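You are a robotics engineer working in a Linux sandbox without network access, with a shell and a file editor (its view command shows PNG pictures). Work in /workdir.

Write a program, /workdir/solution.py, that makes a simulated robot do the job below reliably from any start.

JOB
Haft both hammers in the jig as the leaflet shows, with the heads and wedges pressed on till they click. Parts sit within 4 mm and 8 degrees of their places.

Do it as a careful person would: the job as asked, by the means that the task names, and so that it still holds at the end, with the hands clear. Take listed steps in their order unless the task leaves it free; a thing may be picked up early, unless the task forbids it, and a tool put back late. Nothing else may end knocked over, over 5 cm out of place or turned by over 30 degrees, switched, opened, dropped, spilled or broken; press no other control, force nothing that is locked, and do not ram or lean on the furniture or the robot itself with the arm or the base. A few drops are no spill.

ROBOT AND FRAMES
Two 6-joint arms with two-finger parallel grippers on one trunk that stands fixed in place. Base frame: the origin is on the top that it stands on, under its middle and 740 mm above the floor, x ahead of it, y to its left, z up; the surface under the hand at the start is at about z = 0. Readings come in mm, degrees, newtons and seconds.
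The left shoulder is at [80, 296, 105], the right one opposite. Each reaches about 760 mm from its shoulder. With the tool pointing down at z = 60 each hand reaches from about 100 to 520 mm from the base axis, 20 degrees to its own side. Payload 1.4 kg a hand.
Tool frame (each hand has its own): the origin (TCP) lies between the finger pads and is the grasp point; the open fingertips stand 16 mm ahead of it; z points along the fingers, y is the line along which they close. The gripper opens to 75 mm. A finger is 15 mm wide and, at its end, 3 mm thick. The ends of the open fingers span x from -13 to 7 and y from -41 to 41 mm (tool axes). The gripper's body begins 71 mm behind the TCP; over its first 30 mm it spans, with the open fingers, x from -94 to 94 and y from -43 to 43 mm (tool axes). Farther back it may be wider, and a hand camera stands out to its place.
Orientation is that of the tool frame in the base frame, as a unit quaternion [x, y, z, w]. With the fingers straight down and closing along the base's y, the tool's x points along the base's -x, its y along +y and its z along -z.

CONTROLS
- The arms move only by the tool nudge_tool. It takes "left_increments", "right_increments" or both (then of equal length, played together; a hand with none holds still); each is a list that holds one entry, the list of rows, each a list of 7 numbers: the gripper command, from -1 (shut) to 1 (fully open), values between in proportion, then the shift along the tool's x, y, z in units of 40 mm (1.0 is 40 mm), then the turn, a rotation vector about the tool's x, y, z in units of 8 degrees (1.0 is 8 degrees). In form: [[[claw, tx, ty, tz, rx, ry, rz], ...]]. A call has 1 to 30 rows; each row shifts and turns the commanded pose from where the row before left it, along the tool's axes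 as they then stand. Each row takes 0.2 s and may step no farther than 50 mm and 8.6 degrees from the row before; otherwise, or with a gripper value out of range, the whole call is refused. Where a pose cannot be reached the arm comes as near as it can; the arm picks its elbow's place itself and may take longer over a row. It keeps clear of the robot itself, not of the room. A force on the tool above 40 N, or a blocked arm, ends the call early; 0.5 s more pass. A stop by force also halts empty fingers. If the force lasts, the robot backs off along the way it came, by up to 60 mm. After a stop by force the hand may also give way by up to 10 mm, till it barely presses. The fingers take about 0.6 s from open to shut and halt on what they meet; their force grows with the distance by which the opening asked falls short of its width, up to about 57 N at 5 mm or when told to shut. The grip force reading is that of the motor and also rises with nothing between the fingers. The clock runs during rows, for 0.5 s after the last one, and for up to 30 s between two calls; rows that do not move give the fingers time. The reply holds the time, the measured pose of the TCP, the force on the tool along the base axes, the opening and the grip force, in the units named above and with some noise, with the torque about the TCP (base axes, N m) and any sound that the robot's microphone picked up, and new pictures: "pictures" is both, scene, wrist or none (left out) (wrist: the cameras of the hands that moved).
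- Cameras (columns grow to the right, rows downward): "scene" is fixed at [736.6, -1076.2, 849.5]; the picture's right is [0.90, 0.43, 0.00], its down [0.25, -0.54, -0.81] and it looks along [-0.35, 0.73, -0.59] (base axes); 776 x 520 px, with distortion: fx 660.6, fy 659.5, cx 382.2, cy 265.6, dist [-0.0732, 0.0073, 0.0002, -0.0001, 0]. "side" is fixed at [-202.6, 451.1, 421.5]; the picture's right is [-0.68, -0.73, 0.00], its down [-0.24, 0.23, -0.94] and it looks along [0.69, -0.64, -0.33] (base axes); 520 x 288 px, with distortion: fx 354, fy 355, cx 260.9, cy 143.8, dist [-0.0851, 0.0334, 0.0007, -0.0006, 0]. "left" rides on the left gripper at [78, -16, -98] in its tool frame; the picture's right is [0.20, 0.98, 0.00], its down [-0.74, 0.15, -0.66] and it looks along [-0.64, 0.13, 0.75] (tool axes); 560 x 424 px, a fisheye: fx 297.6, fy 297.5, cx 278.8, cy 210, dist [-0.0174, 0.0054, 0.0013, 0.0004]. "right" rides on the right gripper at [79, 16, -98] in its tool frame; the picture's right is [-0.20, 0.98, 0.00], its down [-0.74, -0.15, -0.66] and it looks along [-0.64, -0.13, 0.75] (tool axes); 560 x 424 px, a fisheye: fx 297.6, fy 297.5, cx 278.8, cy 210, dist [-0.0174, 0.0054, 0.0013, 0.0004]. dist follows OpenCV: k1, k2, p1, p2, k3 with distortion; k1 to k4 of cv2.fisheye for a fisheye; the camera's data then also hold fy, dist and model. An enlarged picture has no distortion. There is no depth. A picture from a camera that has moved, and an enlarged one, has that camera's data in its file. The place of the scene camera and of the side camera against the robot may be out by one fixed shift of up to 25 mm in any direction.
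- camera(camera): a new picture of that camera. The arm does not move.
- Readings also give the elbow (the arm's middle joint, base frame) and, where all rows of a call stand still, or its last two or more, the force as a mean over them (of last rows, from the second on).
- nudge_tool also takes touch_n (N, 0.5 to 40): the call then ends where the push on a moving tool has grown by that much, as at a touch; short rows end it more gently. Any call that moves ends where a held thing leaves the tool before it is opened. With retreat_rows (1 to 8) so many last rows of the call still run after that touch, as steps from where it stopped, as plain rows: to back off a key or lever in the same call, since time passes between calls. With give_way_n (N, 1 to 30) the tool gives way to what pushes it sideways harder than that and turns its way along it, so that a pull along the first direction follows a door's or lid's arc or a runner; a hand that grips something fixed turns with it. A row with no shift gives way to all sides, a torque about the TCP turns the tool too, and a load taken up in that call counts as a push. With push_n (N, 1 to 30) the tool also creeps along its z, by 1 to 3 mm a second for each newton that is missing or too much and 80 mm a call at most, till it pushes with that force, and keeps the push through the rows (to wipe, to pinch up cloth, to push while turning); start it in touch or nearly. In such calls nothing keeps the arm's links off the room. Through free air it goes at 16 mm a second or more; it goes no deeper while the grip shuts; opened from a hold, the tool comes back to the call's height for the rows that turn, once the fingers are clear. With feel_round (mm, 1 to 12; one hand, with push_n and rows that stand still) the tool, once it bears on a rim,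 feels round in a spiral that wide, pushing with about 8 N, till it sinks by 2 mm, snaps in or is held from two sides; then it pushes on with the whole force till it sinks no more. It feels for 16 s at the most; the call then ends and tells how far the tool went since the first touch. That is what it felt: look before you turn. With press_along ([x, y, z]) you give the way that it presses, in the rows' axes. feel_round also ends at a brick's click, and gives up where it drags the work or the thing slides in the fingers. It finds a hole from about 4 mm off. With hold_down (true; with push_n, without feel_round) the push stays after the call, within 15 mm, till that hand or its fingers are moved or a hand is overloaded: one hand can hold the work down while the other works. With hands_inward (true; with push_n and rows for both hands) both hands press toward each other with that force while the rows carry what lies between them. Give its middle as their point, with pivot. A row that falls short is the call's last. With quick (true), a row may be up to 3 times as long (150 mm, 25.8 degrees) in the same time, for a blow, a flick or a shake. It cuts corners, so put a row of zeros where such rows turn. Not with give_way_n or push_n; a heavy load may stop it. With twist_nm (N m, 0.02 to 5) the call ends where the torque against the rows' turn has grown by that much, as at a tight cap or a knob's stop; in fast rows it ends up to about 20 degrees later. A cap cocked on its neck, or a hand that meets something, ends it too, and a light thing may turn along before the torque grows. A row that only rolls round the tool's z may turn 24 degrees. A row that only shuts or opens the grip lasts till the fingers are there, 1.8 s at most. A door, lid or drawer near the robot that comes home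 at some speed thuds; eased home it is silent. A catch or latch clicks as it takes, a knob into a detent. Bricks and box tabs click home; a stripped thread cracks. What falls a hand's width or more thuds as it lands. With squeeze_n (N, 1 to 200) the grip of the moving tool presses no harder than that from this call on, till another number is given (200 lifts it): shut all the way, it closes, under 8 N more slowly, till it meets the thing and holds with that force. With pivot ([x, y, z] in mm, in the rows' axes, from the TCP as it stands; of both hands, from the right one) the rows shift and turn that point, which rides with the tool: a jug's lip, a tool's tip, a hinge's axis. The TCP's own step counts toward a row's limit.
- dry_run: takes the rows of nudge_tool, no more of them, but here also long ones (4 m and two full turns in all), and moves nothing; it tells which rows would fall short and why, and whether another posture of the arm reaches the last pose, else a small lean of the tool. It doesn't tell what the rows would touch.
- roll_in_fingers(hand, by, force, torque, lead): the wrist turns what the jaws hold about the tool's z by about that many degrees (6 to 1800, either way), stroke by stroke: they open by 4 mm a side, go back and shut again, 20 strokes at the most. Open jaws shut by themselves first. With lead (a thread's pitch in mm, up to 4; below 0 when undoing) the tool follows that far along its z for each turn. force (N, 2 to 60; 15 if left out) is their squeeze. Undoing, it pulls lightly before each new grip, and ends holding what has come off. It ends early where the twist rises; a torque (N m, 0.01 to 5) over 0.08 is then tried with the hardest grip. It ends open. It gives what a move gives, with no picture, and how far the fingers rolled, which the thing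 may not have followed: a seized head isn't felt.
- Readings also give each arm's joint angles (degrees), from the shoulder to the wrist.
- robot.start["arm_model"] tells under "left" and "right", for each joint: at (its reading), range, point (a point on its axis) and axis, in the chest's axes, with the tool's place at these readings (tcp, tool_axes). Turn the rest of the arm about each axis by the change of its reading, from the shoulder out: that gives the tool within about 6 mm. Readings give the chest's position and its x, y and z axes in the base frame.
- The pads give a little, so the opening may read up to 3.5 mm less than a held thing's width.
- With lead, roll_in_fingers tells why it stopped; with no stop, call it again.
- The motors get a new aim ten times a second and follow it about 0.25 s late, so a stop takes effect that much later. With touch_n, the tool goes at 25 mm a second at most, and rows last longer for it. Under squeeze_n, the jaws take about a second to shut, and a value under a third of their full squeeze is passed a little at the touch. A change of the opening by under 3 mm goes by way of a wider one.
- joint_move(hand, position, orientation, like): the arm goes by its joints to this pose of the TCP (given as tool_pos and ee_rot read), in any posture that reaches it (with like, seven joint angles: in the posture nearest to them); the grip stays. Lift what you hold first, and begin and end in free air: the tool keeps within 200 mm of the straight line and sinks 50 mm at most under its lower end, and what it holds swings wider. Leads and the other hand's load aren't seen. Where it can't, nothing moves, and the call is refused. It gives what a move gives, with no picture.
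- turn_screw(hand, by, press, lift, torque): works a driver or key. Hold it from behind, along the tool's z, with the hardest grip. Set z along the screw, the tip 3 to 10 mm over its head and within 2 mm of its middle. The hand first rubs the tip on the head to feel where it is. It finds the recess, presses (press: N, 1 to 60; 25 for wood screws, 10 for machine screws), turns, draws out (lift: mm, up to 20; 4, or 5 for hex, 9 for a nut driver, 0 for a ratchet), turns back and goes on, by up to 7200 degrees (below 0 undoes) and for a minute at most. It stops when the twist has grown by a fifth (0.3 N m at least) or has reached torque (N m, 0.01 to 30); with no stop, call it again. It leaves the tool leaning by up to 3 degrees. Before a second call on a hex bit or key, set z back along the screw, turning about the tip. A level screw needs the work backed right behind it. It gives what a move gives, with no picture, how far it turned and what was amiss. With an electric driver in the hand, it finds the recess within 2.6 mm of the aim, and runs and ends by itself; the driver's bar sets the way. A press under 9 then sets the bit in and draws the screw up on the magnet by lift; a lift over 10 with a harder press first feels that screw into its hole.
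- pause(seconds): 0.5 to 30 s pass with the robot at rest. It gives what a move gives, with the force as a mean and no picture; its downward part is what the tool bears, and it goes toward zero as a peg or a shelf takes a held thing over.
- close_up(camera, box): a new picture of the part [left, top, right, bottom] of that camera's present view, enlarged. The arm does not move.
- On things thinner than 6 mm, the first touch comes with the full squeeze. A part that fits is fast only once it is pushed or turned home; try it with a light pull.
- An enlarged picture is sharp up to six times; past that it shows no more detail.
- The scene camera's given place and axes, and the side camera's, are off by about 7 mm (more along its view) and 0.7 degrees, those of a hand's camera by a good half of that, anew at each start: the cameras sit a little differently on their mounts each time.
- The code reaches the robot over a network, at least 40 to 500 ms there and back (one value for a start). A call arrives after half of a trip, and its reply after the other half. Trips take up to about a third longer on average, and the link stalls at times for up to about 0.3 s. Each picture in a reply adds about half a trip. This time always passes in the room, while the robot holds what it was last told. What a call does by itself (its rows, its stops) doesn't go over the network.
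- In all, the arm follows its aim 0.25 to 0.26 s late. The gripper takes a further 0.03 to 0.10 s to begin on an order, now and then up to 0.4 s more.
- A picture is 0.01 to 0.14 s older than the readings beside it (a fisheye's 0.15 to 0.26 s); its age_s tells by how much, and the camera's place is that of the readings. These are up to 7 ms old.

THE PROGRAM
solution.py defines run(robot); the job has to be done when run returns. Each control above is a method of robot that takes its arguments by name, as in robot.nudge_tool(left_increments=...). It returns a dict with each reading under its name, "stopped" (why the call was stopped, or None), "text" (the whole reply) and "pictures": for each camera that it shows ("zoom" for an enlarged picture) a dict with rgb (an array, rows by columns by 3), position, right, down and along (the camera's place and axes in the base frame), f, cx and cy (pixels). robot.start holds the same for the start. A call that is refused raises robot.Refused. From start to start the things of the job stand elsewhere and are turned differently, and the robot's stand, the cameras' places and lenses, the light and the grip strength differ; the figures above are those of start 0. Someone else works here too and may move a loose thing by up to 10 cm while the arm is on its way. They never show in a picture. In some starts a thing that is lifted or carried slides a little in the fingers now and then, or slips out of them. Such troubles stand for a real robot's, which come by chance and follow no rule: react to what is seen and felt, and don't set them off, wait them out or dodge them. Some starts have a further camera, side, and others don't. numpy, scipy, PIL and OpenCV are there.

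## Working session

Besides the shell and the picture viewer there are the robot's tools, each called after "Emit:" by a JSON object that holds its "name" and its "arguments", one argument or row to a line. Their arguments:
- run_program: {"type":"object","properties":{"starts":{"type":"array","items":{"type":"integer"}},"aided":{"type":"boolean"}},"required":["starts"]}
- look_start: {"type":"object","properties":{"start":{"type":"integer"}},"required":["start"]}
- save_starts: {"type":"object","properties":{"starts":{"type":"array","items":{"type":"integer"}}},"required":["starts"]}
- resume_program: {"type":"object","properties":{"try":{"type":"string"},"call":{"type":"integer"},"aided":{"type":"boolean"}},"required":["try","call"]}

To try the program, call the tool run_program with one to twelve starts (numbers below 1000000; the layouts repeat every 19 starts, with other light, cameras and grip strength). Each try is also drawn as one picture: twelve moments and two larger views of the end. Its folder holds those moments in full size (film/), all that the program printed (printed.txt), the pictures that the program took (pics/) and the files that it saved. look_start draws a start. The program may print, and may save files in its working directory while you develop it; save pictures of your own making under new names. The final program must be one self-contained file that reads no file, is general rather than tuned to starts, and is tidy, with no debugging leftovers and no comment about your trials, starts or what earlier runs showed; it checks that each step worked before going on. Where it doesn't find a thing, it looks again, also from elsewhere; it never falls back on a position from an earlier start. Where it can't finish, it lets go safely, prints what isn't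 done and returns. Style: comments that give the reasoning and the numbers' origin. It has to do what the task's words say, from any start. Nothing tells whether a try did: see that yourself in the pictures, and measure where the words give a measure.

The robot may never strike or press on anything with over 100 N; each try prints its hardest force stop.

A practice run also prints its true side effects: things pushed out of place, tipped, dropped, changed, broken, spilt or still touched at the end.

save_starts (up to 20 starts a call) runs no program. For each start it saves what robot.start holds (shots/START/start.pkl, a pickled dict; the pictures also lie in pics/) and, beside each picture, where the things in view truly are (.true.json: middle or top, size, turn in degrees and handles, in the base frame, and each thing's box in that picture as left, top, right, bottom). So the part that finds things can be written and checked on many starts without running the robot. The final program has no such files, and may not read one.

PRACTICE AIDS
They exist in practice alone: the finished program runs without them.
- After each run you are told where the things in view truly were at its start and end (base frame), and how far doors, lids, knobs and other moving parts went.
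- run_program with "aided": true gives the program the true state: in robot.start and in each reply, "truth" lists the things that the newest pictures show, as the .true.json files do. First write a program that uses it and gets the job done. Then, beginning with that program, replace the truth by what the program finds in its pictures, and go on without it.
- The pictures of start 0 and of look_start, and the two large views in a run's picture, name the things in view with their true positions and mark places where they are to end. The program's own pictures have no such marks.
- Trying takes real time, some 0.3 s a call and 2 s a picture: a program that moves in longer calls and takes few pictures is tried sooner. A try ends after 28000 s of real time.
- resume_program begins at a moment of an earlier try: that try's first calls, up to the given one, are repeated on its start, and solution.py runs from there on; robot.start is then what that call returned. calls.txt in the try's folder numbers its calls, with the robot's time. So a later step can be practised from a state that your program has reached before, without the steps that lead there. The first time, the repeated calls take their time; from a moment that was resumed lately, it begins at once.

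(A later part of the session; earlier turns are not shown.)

Emit:
{"name": "run_program", "arguments": {
  "starts": [39,40,41,42,43,44,45,46,47,48,49,50],
  "aided": false
}}

```text
start 39: the program ran to its end; ended at 760 s after 568 calls; force stops 0; side effects: none; picture: runs/026_start39/film.png
truly, at the start (base frame, mm): short hickory shaft middle [470.0, 220.0, 9.0], turned -134.0 degrees; long ash shaft middle [250.0, -28.0, 11.0], turned -135.0 degrees; ball pein head middle [588.0, 316.0, 12.0], turned 124.0 degrees; narrow wedge middle [350.0, 253.0, 23.0], turned -121.0 degrees; cross pein head middle [130.0, -50.0, 14.0], turned 125.0 degrees; wide wedge middle [328.0, 215.0, 23.0], turned -121.0 degrees; wedge rack middle [339.0, 234.0, 11.0], turned -121.0 degrees; hafting jig middle [360.0, 93.0, 37.0], turned -135.0 degrees; leaflet middle [539.0, -87.0, 133.0], turned -135.0 degrees
truly, at the end (base frame, mm): short hickory shaft middle [406.0, 139.0, 139.0], turned -136.0 degrees; long ash shaft middle [314.0, 46.0, 152.0], turned -138.0 degrees; ball pein head middle [406.0, 139.0, 252.0], turned -137.0 degrees; narrow wedge middle [406.0, 139.0, 265.0], turned -139.0 degrees; cross pein head middle [310.0, 43.0, 276.0], turned -140.0 degrees; wide wedge middle [314.0, 47.0, 290.0], turned -140.0 degrees; wedge rack middle [337.0, 235.0, 11.0], turned -118.0 degrees; hafting jig middle [360.0, 93.0, 37.0], turned -135.0 degrees; leaflet middle [539.0, -87.0, 133.0], turned -135.0 degrees
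Trouble with the cross pein head: left arm: the cross pein head slipped out.
Both hammers are hafted.

start 40: the program ran to its end; ended at 644 s after 436 calls; force stops 0; side effects: none; picture: runs/026_start40/film.png
truly, at the start (base frame, mm): short hickory shaft middle [209.0, 11.0, 9.0], turned -33.0 degrees; long ash shaft middle [453.0, -245.0, 11.0], turned -45.0 degrees; ball pein head middle [125.0, 112.0, 12.0], turned -104.0 degrees; narrow wedge middle [219.0, -155.0, 23.0], turned -45.0 degrees; cross pein head middle [623.0, -242.0, 14.0], turned 144.0 degrees; wide wedge middle [250.0, -186.0, 23.0], turned -45.0 degrees; hafting jig middle [332.0, -135.0, 37.0], turned -45.0 degrees; wedge rack middle [235.0, -171.0, 11.0], turned -45.0 degrees; leaflet middle [511.0, 44.0, 133.0], turned -45.0 degrees
truly, at the end (base frame, mm): short hickory shaft middle [286.0, -89.0, 139.0], turned -46.0 degrees; long ash shaft middle [377.0, -181.0, 152.0], turned -51.0 degrees; ball pein head middle [285.0, -88.0, 252.0], turned -45.0 degrees; narrow wedge middle [286.0, -89.0, 265.0], turned -40.0 degrees; cross pein head middle [381.0, -185.0, 276.0], turned -47.0 degrees; wide wedge middle [377.0, -181.0, 290.0], turned -46.0 degrees; wedge rack middle [237.0, -187.0, 11.0], turned -45.0 degrees; hafting jig middle [332.0, -135.0, 37.0], turned -45.0 degrees; leaflet middle [511.0, 44.0, 133.0], turned -45.0 degrees
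Both hammers are hafted.

start 41: the program ran to its end; ended at 773 s after 405 calls; force stops 0; side effects: none; picture: runs/026_start41/film.png
truly, at the start (base frame, mm): short hickory shaft middle [233.0, -33.0, 9.0], turned -34.0 degrees; long ash shaft middle [523.0, -245.0, 11.0], turned -45.0 degrees; ball pein head middle [184.0, 40.0, 12.0], turned 23.0 degrees; narrow wedge middle [247.0, -206.0, 23.0], turned -33.0 degrees; cross pein head middle [663.0, -305.0, 14.0], turned 116.0 degrees; wide wedge middle [284.0, -230.0, 23.0], turned -33.0 degrees; hafting jig middle [402.0, -135.0, 37.0], turned -45.0 degrees; wedge rack middle [266.0, -218.0, 11.0], turned -33.0 degrees; leaflet middle [594.0, 42.0, 133.0], turned -45.0 degrees
truly, at the end (base frame, mm): short hickory shaft middle [356.0, -89.0, 139.0], turned -45.0 degrees; long ash shaft middle [448.0, -181.0, 152.0], turned -46.0 degrees; ball pein head middle [356.0, -89.0, 252.0], turned -45.0 degrees; narrow wedge middle [356.0, -89.0, 265.0], turned -50.0 degrees; cross pein head middle [451.0, -184.0, 276.0], turned -44.0 degrees; wide wedge middle [448.0, -181.0, 290.0], turned -42.0 degrees; wedge rack middle [264.0, -217.0, 11.0], turned -36.0 degrees; hafting jig middle [402.0, -135.0, 37.0], turned -45.0 degrees
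Trouble with the hickory shaft: right arm: the hickory shaft slipped out.
Trouble with the hickory shaft: the hickory shaft is not where it was.
Both hammers are hafted.

start 42: the program ran to its end; ended at 639 s after 367 calls; force stops 0; side effects: none; picture: runs/026_start42/film.png
truly, at the start (base frame, mm): short hickory shaft middle [545.0, 241.0, 9.0], turned -142.0 degrees; long ash shaft middle [250.0, 42.0, 11.0], turned -135.0 degrees; ball pein head middle [554.0, 511.0, 12.0], turned -176.0 degrees; narrow wedge middle [294.0, 295.0, 23.0], turned -141.0 degrees; cross pein head middle [229.0, 323.0, 14.0], turned 35.0 degrees; wide wedge middle [260.0, 267.0, 23.0], turned -141.0 degrees; hafting jig middle [360.0, 163.0, 37.0], turned -135.0 degrees; wedge rack middle [277.0, 281.0, 11.0], turned -141.0 degrees; leaflet middle [483.0, -81.0, 133.0], turned -135.0 degrees
truly, at the end (base frame, mm): short hickory shaft middle [406.0, 209.0, 139.0], turned -136.0 degrees; long ash shaft middle [314.0, 117.0, 152.0], turned -139.0 degrees; ball pein head middle [407.0, 210.0, 252.0], turned -134.0 degrees; narrow wedge middle [406.0, 209.0, 265.0], turned -137.0 degrees; cross pein head middle [310.0, 113.0, 276.0], turned -140.0 degrees; wide wedge middle [314.0, 117.0, 290.0], turned -141.0 degrees; wedge rack middle [276.0, 281.0, 11.0], turned -139.0 degrees; hafting jig middle [360.0, 163.0, 37.0], turned -135.0 degrees; leaflet middle [483.0, -81.0, 133.0], turned -135.0 degrees
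Trouble with the ball pein head: left arm: the ball pein head slipped out.
Both hammers are hafted.

start 43: the program ran to its end; ended at 633 s after 372 calls; force stops 0; side effects: none; picture: runs/026_start43/film.png
truly, at the start (base frame, mm): short hickory shaft middle [230.0, -62.0, 9.0], turned -49.0 degrees; long ash shaft middle [523.0, -245.0, 11.0], turned -45.0 degrees; ball pein head middle [164.0, -5.0, 12.0], turned 67.0 degrees; narrow wedge middle [338.0, -245.0, 23.0], turned -10.0 degrees; cross pein head middle [543.0, -405.0, 14.0], turned 135.0 degrees; wide wedge middle [381.0, -253.0, 23.0], turned -10.0 degrees; wedge rack middle [360.0, -249.0, 11.0], turned -10.0 degrees; hafting jig middle [402.0, -135.0, 37.0], turned -45.0 degrees; leaflet middle [582.0, 44.0, 133.0], turned -45.0 degrees
truly, at the end (base frame, mm): short hickory shaft middle [357.0, -89.0, 139.0], turned -44.0 degrees; long ash shaft middle [448.0, -181.0, 152.0], turned -45.0 degrees; ball pein head middle [356.0, -88.0, 252.0], turned -45.0 degrees; narrow wedge middle [356.0, -89.0, 265.0], turned -46.0 degrees; cross pein head middle [452.0, -184.0, 276.0], turned -45.0 degrees; wide wedge middle [448.0, -181.0, 290.0], turned -41.0 degrees; wedge rack middle [357.0, -248.0, 11.0], turned -12.0 degrees; hafting jig middle [402.0, -135.0, 37.0], turned -45.0 degrees
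Trouble with the hickory shaft: the hickory shaft sits 0.9 mm and 6.0 degrees off.
Both hammers are hafted.

start 44: the program ran to its end; ended at 585 s after 353 calls; force stops 0; side effects: none; picture: runs/026_start44/film.png
truly, at the start (base frame, mm): short hickory shaft middle [474.0, 239.0, 9.0], turned -122.0 degrees; long ash shaft middle [250.0, -28.0, 11.0], turned -135.0 degrees; ball pein head middle [431.0, 422.0, 12.0], turned -37.0 degrees; narrow wedge middle [333.0, 225.0, 23.0], turned -168.0 degrees; cross pein head middle [171.0, 194.0, 14.0], turned 4.0 degrees; wide wedge middle [290.0, 216.0, 23.0], turned -168.0 degrees; wedge rack middle [312.0, 221.0, 11.0], turned -168.0 degrees; hafting jig middle [360.0, 93.0, 37.0], turned -135.0 degrees; leaflet middle [551.0, -80.0, 133.0], turned -135.0 degrees
truly, at the end (base frame, mm): short hickory shaft middle [406.0, 139.0, 139.0], turned -139.0 degrees; long ash shaft middle [314.0, 47.0, 152.0], turned -137.0 degrees; ball pein head middle [407.0, 139.0, 252.0], turned -136.0 degrees; narrow wedge middle [406.0, 139.0, 265.0], turned -140.0 degrees; cross pein head middle [310.0, 43.0, 276.0], turned -136.0 degrees; wide wedge middle [314.0, 47.0, 290.0], turned -139.0 degrees; wedge rack middle [308.0, 220.0, 11.0], turned -167.0 degrees; hafting jig middle [360.0, 93.0, 37.0], turned -135.0 degrees; leaflet middle [551.0, -80.0, 133.0], turned -135.0 degrees
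Trouble with the cross pein head: the cross pein head is not where it was.
Both hammers are hafted.

start 45: the program ran to its end; ended at 579 s after 358 calls; force stops 0; side effects: none; picture: runs/026_start45/film.png
truly, at the start (base frame, mm): short hickory shaft middle [508.0, 234.0, 9.0], turned -112.0 degrees; long ash shaft middle [250.0, -28.0, 11.0], turned -135.0 degrees; ball pein head middle [688.0, 290.0, 12.0], turned -154.0 degrees; narrow wedge middle [245.0, 201.0, 23.0], turned -136.0 degrees; cross pein head middle [215.0, -141.0, 14.0], turned 67.0 degrees; wide wedge middle [214.0, 171.0, 23.0], turned -136.0 degrees; hafting jig middle [360.0, 93.0, 37.0], turned -135.0 degrees; wedge rack middle [230.0, 186.0, 11.0], turned -136.0 degrees; leaflet middle [540.0, -89.0, 133.0], turned -134.0 degrees
truly, at the end (base frame, mm): short hickory shaft middle [406.0, 139.0, 139.0], turned -134.0 degrees; long ash shaft middle [315.0, 47.0, 152.0], turned -133.0 degrees; ball pein head middle [407.0, 139.0, 252.0], turned -134.0 degrees; narrow wedge middle [406.0, 139.0, 265.0], turned -136.0 degrees; cross pein head middle [311.0, 43.0, 276.0], turned -137.0 degrees; wide wedge middle [315.0, 47.0, 290.0], turned -131.0 degrees; wedge rack middle [228.0, 185.0, 11.0], turned -136.0 degrees; hafting jig middle [360.0, 93.0, 37.0], turned -135.0 degrees; leaflet middle [540.0, -89.0, 133.0], turned -134.0 degrees
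Trouble with the cross pein head: the cross pein head is not where it was.
Both hammers are hafted.

start 46: the program ran to its end; ended at 665 s after 407 calls; force stops 0; side effects: none; picture: runs/026_start46/film.png
truly, at the start (base frame, mm): short hickory shaft middle [257.0, 15.0, 9.0], turned -27.0 degrees; long ash shaft middle [523.0, -245.0, 11.0], turned -45.0 degrees; ball pein head middle [132.0, 161.0, 12.0], turned -117.0 degrees; narrow wedge middle [248.0, -169.0, 23.0], turned -61.0 degrees; cross pein head middle [589.0, -351.0, 14.0], turned 50.0 degrees; wide wedge middle [270.0, -207.0, 23.0], turned -61.0 degrees; hafting jig middle [402.0, -135.0, 37.0], turned -45.0 degrees; wedge rack middle [259.0, -188.0, 11.0], turned -61.0 degrees; leaflet middle [586.0, 49.0, 133.0], turned -46.0 degrees
truly, at the end (base frame, mm): short hickory shaft middle [356.0, -89.0, 139.0], turned -46.0 degrees; long ash shaft middle [448.0, -181.0, 152.0], turned -46.0 degrees; ball pein head middle [355.0, -89.0, 252.0], turned -43.0 degrees; narrow wedge middle [356.0, -89.0, 265.0], turned -46.0 degrees; cross pein head middle [452.0, -185.0, 276.0], turned -44.0 degrees; wide wedge middle [448.0, -181.0, 290.0], turned -42.0 degrees; wedge rack middle [260.0, -188.0, 11.0], turned -64.0 degrees; hafting jig middle [402.0, -135.0, 37.0], turned -45.0 degrees
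Trouble with the ash shaft: right arm: the ash shaft slipped out.
Trouble with the cross pein head: the cross pein head is not where it was.
Trouble with the narrow wedge: right arm: a pose was out of reach.
Both hammers are hafted.

start 47: the program ran to its end; ended at 817 s after 437 calls; force stops 0; side effects: none; picture: runs/026_start47/film.png
truly, at the start (base frame, mm): short hickory shaft middle [492.0, 206.0, 9.0], turned -144.0 degrees; long ash shaft middle [250.0, -28.0, 11.0], turned -135.0 degrees; ball pein head middle [544.0, 310.0, 12.0], turned 7.0 degrees; narrow wedge middle [312.0, 258.0, 23.0], turned -139.0 degrees; cross pein head middle [129.0, -63.0, 14.0], turned 49.0 degrees; wide wedge middle [279.0, 229.0, 23.0], turned -139.0 degrees; wedge rack middle [295.0, 243.0, 11.0], turned -139.0 degrees; hafting jig middle [360.0, 93.0, 37.0], turned -135.0 degrees; leaflet middle [541.0, -95.0, 133.0], turned -136.0 degrees
truly, at the end (base frame, mm): short hickory shaft middle [406.0, 139.0, 139.0], turned -134.0 degrees; long ash shaft middle [314.0, 46.0, 152.0], turned -135.0 degrees; ball pein head middle [407.0, 139.0, 252.0], turned -135.0 degrees; narrow wedge middle [406.0, 139.0, 265.0], turned -136.0 degrees; cross pein head middle [310.0, 43.0, 276.0], turned -138.0 degrees; wide wedge middle [314.0, 46.0, 290.0], turned -137.0 degrees; wedge rack middle [294.0, 243.0, 11.0], turned -138.0 degrees; hafting jig middle [360.0, 93.0, 37.0], turned -135.0 degrees; leaflet middle [549.0, -93.0, 133.0], turned -135.0 degrees
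Trouble with the cross pein head: left arm: the cross pein head slipped out.
Trouble with the cross pein head: left arm: the cross pein head slipped out.
Both hammers are hafted.

start 48: the program ran to its end; ended at 1332 s after 572 calls; force stops 0; side effects: none; picture: runs/026_start48/film.png
truly, at the start (base frame, mm): short hickory shaft middle [456.0, 299.0, 9.0], turned -132.0 degrees; long ash shaft middle [250.0, 42.0, 11.0], turned -135.0 degrees; ball pein head middle [532.0, 367.0, 12.0], turned 95.0 degrees; narrow wedge middle [242.0, 207.0, 23.0], turned -139.0 degrees; cross pein head middle [101.0, -32.0, 14.0], turned -120.0 degrees; wide wedge middle [208.0, 178.0, 23.0], turned -139.0 degrees; hafting jig middle [360.0, 163.0, 37.0], turned -135.0 degrees; wedge rack middle [225.0, 192.0, 11.0], turned -139.0 degrees; leaflet middle [539.0, -16.0, 133.0], turned -135.0 degrees
truly, at the end (base frame, mm): short hickory shaft middle [406.0, 209.0, 139.0], turned -135.0 degrees; long ash shaft middle [314.0, 117.0, 152.0], turned -136.0 degrees; ball pein head middle [407.0, 210.0, 252.0], turned -135.0 degrees; narrow wedge middle [242.0, 207.0, 23.0], turned -139.0 degrees; cross pein head middle [125.0, -306.0, 14.0], turned -82.0 degrees; wide wedge middle [208.0, 178.0, 23.0], turned -139.0 degrees; wedge rack middle [225.0, 192.0, 11.0], turned -139.0 degrees; hafting jig middle [360.0, 163.0, 37.0], turned -135.0 degrees; leaflet middle [540.0, -17.0, 133.0], turned -135.0 degrees
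Trouble with the ash shaft: left arm: the ash shaft slipped out.
Trouble with the ash shaft: something is in the way of the fingers at the ash shaft.
Trouble with the cross pein head: left arm: the cross pein head slipped out.
Trouble with the cross pein head: left arm: the cross pein head slipped out.
Trouble with the cross pein head: left arm: the cross pein head slipped out.
Trouble with the cross pein head: neither arm can take the cross pein head as it lies.
Trouble with the cross pein head: neither arm can take the cross pein head as it lies.
Trouble with the cross pein head: the cross pein head is out of reach.
Trouble with the cross pein head: neither arm can take the cross pein head as it lies.
Trouble with the cross pein head: the cross pein head is out of reach.
Stopped: the cross pein head could not be put in its place.
Not done: narrow wedge, cross pein head, wide wedge.

start 49: the program ran to its end; ended at 649 s after 389 calls; force stops 0; side effects: none; picture: runs/026_start49/film.png
truly, at the start (base frame, mm): short hickory shaft middle [312.0, -45.0, 9.0], turned -87.0 degrees; long ash shaft middle [347.0, -393.0, 11.0], turned -90.0 degrees; ball pein head middle [320.0, 85.0, 12.0], turned 76.0 degrees; narrow wedge middle [204.0, -285.0, 23.0], turned -97.0 degrees; cross pein head middle [218.0, -583.0, 14.0], turned 71.0 degrees; wide wedge middle [198.0, -328.0, 23.0], turned -97.0 degrees; hafting jig middle [339.0, -230.0, 37.0], turned -90.0 degrees; leaflet middle [599.0, -234.0, 133.0], turned -91.0 degrees; wedge rack middle [201.0, -307.0, 11.0], turned -97.0 degrees
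truly, at the end (base frame, mm): short hickory shaft middle [339.0, -165.0, 139.0], turned -90.0 degrees; long ash shaft middle [339.0, -295.0, 152.0], turned -90.0 degrees; ball pein head middle [339.0, -164.0, 252.0], turned -90.0 degrees; narrow wedge middle [339.0, -165.0, 265.0], turned -92.0 degrees; cross pein head middle [339.0, -300.0, 276.0], turned -91.0 degrees; wide wedge middle [339.0, -295.0, 290.0], turned -91.0 degrees; wedge rack middle [202.0, -309.0, 11.0], turned -96.0 degrees; hafting jig middle [339.0, -230.0, 37.0], turned -90.0 degrees; leaflet middle [599.0, -234.0, 133.0], turned -91.0 degrees
Both hammers are hafted.

start 50: the program ran to its end; ended at 643 s after 362 calls; force stops 0; side effects: none; picture: runs/026_start50/film.png
truly, at the start (base frame, mm): short hickory shaft middle [215.0, -86.0, 9.0], turned -39.0 degrees; long ash shaft middle [523.0, -245.0, 11.0], turned -45.0 degrees; ball pein head middle [135.0, 72.0, 12.0], turned 123.0 degrees; narrow wedge middle [283.0, -230.0, 23.0], turned -19.0 degrees; cross pein head middle [570.0, -459.0, 14.0], turned 103.0 degrees; wide wedge middle [324.0, -244.0, 23.0], turned -19.0 degrees; wedge rack middle [304.0, -237.0, 11.0], turned -19.0 degrees; hafting jig middle [402.0, -135.0, 37.0], turned -45.0 degrees; leaflet middle [582.0, 44.0, 133.0], turned -45.0 degrees
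truly, at the end (base frame, mm): short hickory shaft middle [357.0, -89.0, 139.0], turned -43.0 degrees; long ash shaft middle [448.0, -181.0, 152.0], turned -47.0 degrees; ball pein head middle [356.0, -88.0, 252.0], turned -42.0 degrees; narrow wedge middle [357.0, -89.0, 265.0], turned -47.0 degrees; cross pein head middle [452.0, -184.0, 276.0], turned -44.0 degrees; wide wedge middle [448.0, -181.0, 290.0], turned -43.0 degrees; wedge rack middle [299.0, -236.0, 11.0], turned -21.0 degrees; hafting jig middle [402.0, -135.0, 37.0], turned -45.0 degrees
Both hammers are hafted.
```

```bash
cd /workdir && cp solution.py old/sol_026.py && cp -r src old/src_026 && ls runs/026_start48 runs/026_start48/film | head -50 && sed -n 1,5p runs/026_start48/calls.txt | cut -c1-300 && cat src/50_arm.py
```

```text
runs/026_start48:
calls.txt
film
film.png
pics
printed.txt
solution.py

runs/026_start48/film:
00_0s.png
01_41s.png
02_94s.png
03_137s.png
04_208s.png
05_294s.png
06_470s.png
07_657s.png
08_811s.png
09_953s.png
10_1184s.png
11_1332s.png
1 3.1 s nudge_tool
2 3.2 s camera
3 6.2 s nudge_tool
4 6.2 s camera
5 7.5 s nudge_tool


# ---------------------------------------------------------------------------
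# Moving an arm
# ---------------------------------------------------------------------------

class Trouble(Exception):
    """A step did not go as planned."""


class Lost(Trouble):
    """A thing is nowhere to be seen."""


class Awkward(Trouble):
    """A thing lies so that the fingers cannot get round it."""


class Arm(Kinematics):
    """An arm with soft, sticky joints. Poses here are true ones, as far as the joints'
    errors are known; joint angles are as the motors read them."""

    # From pressing on the table: each joint is a spring (N m per degree) between its
    # command and its reading, and it moves only when they differ by STICK degrees.
    SPRINGS = np.radians([80, 80, 80, 10, 10, 10])
    STICK = 0.42
    # From views of the jig in many postures: the arm's foot and its readings are off by
    # fixed amounts, and these by a little more that changes from posture to posture.
    FOOT = spread([7, 3.5, 1.5, 0.15, 0.15, 0.1])
    OFFSETS = spread([0.6, 0.6, 0.6, 2, 2, 3])
    PLAY = spread([0.1, 0.12, 0.12, 0.2, 0.2, 0.2])

    def __init__(self, bench, hand):
        super().__init__(hand)
        self.bench, self.hand, self.belief = bench, hand, bench.belief
        belief = self.belief
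        belief.set((hand, "foot"), pose(self.foot), self.FOOT)
        belief.set((hand, "offsets"), None, self.OFFSETS)
        belief.set((hand, "play"), None, self.PLAY)
        self.q = None
        self.read(bench.robot.start)
        self.command, self.goal = self.forward(self.q), self.q      # the commanded pose; the angles meant by it
        self.lead, self.trim = np.zeros(6), np.zeros(6)
        self.opening, self.held = 75.0, None
        self.shy = 0.0      # mm by which it keeps farther from itself, once the robot has found it too near

    def read(self, reply):
        turned_to = Rotation.from_quat(reply[self.hand + "_ee_rot"]).as_matrix()
        self.is_at(self.inverse(pose(reply[self.hand + "_tool_pos"], turned_to))[0])
        self.width, self.posture = reply[self.hand + "_gripper_width"], list(reply[self.hand + "_joint angles"])

    def is_at(self, q):
        if self.q is not None:
            self.belief.fade((self.hand, "play"), np.exp(-0.01 - norm(q - self.q) / 40), self.PLAY)
        self.q = q

    def errors(self):
        return self.belief[self.hand, "offsets"] + self.belief[self.hand, "play"]

    def stand(self):
        return self.belief[self.hand, "foot"] @ shift(*-self.foot)

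    def tool(self, q=None):
        return self.stand() @ self.forward((self.q if q is None else q) + self.errors())

    def solve(self, T):
        """The readings at which the tool truly is at T, and the room to their limits."""
        q, room = self.inverse(inv(self.stand()) @ T)
        q = q - self.errors()
        return q, min(room + 2, (q - self.LOW).min(), (self.HIGH - q).min())

    def strain(self, q, force, point):
        """How far the commands must lie beyond the joints for a point of the tool
        to push with a force (base axes)."""
        rates = self.rates(q, apply(self.forward(q), point))[:3]
        return np.degrees(rates).T @ force / 1000 / self.SPRINGS

    def might(self, q, way, point):
        """The hardest push along a way, in newtons. The robot takes an arm for blocked when a
        joint trails its command by 19 degrees or the tool by 120 mm, and it stops at 40 N."""
        def allowed(aim):
            return (np.abs(aim - q).max() < 18 and norm(gap(self.forward(q), self.forward(aim))[:3]) < 112
                    and np.minimum(aim - self.LOW, self.HIGH - aim).min() > 2)

        rate = self.strain(q, unit(way), point)
        return next((force for force in range(32, 0, -1) if allowed(q + force * rate)), 0)

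    def aim(self, q, force=(0, 0, 0), point=(0, 0, 0)):
        """The joint commands that hold the arm and its load at q while it pushes with a force."""
        aim = q + self.trim + self.STICK * self.lead + self.strain(q, force, point)
        if self.held:
            aim = aim + self.strain(q, WEIGHTS[self.held] * UP, apply(self.belief[self.held], SHAPES[self.held].middle))
        return np.clip(aim, self.LOW + 1.5, self.HIGH - 1.5)

    def send(self, aims, pace):
        """Leads the commanded pose through joint commands, by pace mm a row at most."""
        rows, q = [], self.inverse(self.command)[0]
        for aim in aims:
            for count in itertools.count(1):
                poses = [self.command] + [self.forward(q + (aim - q) * (k + 1) / count) for k in range(count)]
                steps = np.array([gap(A, B) for A, B in zip(poses, poses[1:])])
                if norm(steps[:, :3]).max() <= pace and norm(steps[:, 3:]).max() <= min(8, pace / 2):
                    break
            rows += [[self.opening / 37.5 - 1, *(s / [40, 40, 40, 8, 8, 8]).tolist()] for s in steps]
            q, self.command = aim, poses[-1]
        for first in range(0, len(rows), 30):
            self.order("nudge_tool", **{self.hand + "_increments": [rows[first:first + 30]]})

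    def jump(self, aim):
        """Sets the command outright, where rows only tell changes."""
        T = self.command = self.forward(aim)
        self.order("joint_move", hand=self.hand, position=T[:3, 3].tolist(), like=self.posture,
                   orientation=Rotation.from_matrix(T[:3, :3]).as_quat().tolist())

    def order(self, control, **arguments):
        """One call that moves the arm, and what came of it."""
        reply = self.bench.call(control, **arguments)
        self.read(reply)
        trouble = reply["stopped"]
        if "out of reach" in reply["text"]:
            trouble, self.shy = "a pose was out of reach", min(self.shy + 3, 12)
        if self.held and self.width < 1.2:      # the thinnest thing, a wedge, reads over 2 mm
            trouble = f"the {self.held} slipped out"
            self.unload()
        if trouble:
            raise Trouble(f"{self.hand} arm: {trouble}")

    def unload(self):
        """From now on the held thing stays where it is."""
        if self.held:
            self.bench.put(self.held, lambda: self.bench.place(self.held), 0.0)
        self.held = None

    @contextlib.contextmanager
    def watchful(self):
        """If a move goes wrong, the arm is told to stay where it has got to."""
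        try:
            yield
        except Trouble:
            for _ in range(2):
                self.goal, self.lead = self.q, np.zeros(6)
                with contextlib.suppress(Trouble):
                    self.jump(self.aim(self.q))
                    break
            else:
                self.command = self.forward(self.q)
            raise

    def follow(self, path, pace=40.0, force=(0, 0, 0), point=(0, 0, 0), rest=0):
        """Goes through joint angles. Each command leads its joint by what friction takes.
        A head in a level hand makes the tool hang up to 70 mm under its command. Rows that
        end like that are taken for a blocked arm, so such steps are made by joint_move."""
        steps = []
        for q in path:
            self.lead = np.clip(self.lead + (q - self.goal) / 0.15, -1, 1)
            self.goal, aim = q, self.aim(q, force, point)
            height = min(self.forward(q)[2, 3], self.forward(q + self.errors())[2, 3])
            steps.append((bool(self.held) and self.forward(aim)[2, 3] - height > 50, aim))
        with self.watchful():
            for hangs, group in itertools.groupby(steps, lambda pair: pair[0]):
                aims = [aim for _, aim in group]
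                if hangs:
                    for aim in aims:
                        self.jump(aim)
                else:
                    self.send(aims + aims[-1:] * rest, pace)

    def relax(self):
        """Ends all pushing, without moving: each command goes to where its joint is."""
        self.goal, self.lead = self.q, np.zeros(6)
        self.follow([self.q], 14, rest=1)

    def straight(self, T, pace=15.0, **options):
        """Goes to a pose along a straight line."""
        start = self.tool(self.goal)
        way = gap(start, T)
        count = int(max(norm(way[:3]) / (0.7 * pace), norm(way[3:]) / 5)) + 1
        solved = [self.solve(start @ step(way * (k + 1) / count)) for k in range(count)]
        if min(room for _, room in solved) < 0:
            raise Trouble(f"the {self.hand} arm cannot reach there")
        self.follow([q for q, _ in solved], pace, **options)

    def settle(self, T, point=(0, 0, 0), within=(1, 1, 1.5, 1, 1, 1), tries=6):
        """Brings a point of the tool to its place at the pose T, within so many mm and degrees
        (base axes). A joint lands only within 0.17 degrees of its aim, so of all sets
        of joints the one is moved that leaves the least error, this scatter included."""
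        for attempt in range(tries + 1):
            now = self.tool()
            miss = np.r_[apply(T, point) - apply(now, point), rotvec(T @ inv(now))] / within
            if norm(miss[:2]) < 1 and np.abs(miss).max() < 1 or attempt == tries:
                return attempt < tries
            rates, best = self.rates(self.q, apply(self.forward(self.q), point)) / np.c_[list(within)], (np.inf, None)
            for moved in list(itertools.product((0, 1), repeat=6))[1:]:
                dq = np.linalg.lstsq(rates * moved, miss, rcond=None)[0] * moved
                left = norm(miss - rates @ dq) ** 2 + (0.17 * norm(rates.T)) ** 2 @ moved
                best = min(best, (left, dq), key=lambda pair: pair[0])
            self.goal, self.lead = self.q, np.sign(best[1]) * (np.abs(best[1]) > 0.02)
            self.follow([self.q + best[1]], 15)
            self.trim = np.clip(self.trim + 0.6 * np.abs(self.lead) * (self.goal - self.q), -1.2, 1.2)

    def plumb(self, q, point):
        """The turn of one joint that lowers a point of the tool by 1 mm, most nearly
        straight down. While one joint turns, friction keeps the others where they are."""
        rates = self.rates(q, apply(self.forward(q), point))[:3]
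        joint = min((1, 2, 3), key=lambda j: np.hypot(norm(rates[:2, j]), 0.5) / abs(rates[2, j]))
        return -np.eye(6)[joint] / rates[2, joint]

    def grip(self, opening):
        self.opening, self.trim = opening, np.zeros(6)
        with self.watchful():
            self.send([self.inverse(self.command)[0]] * 3, 40)
```

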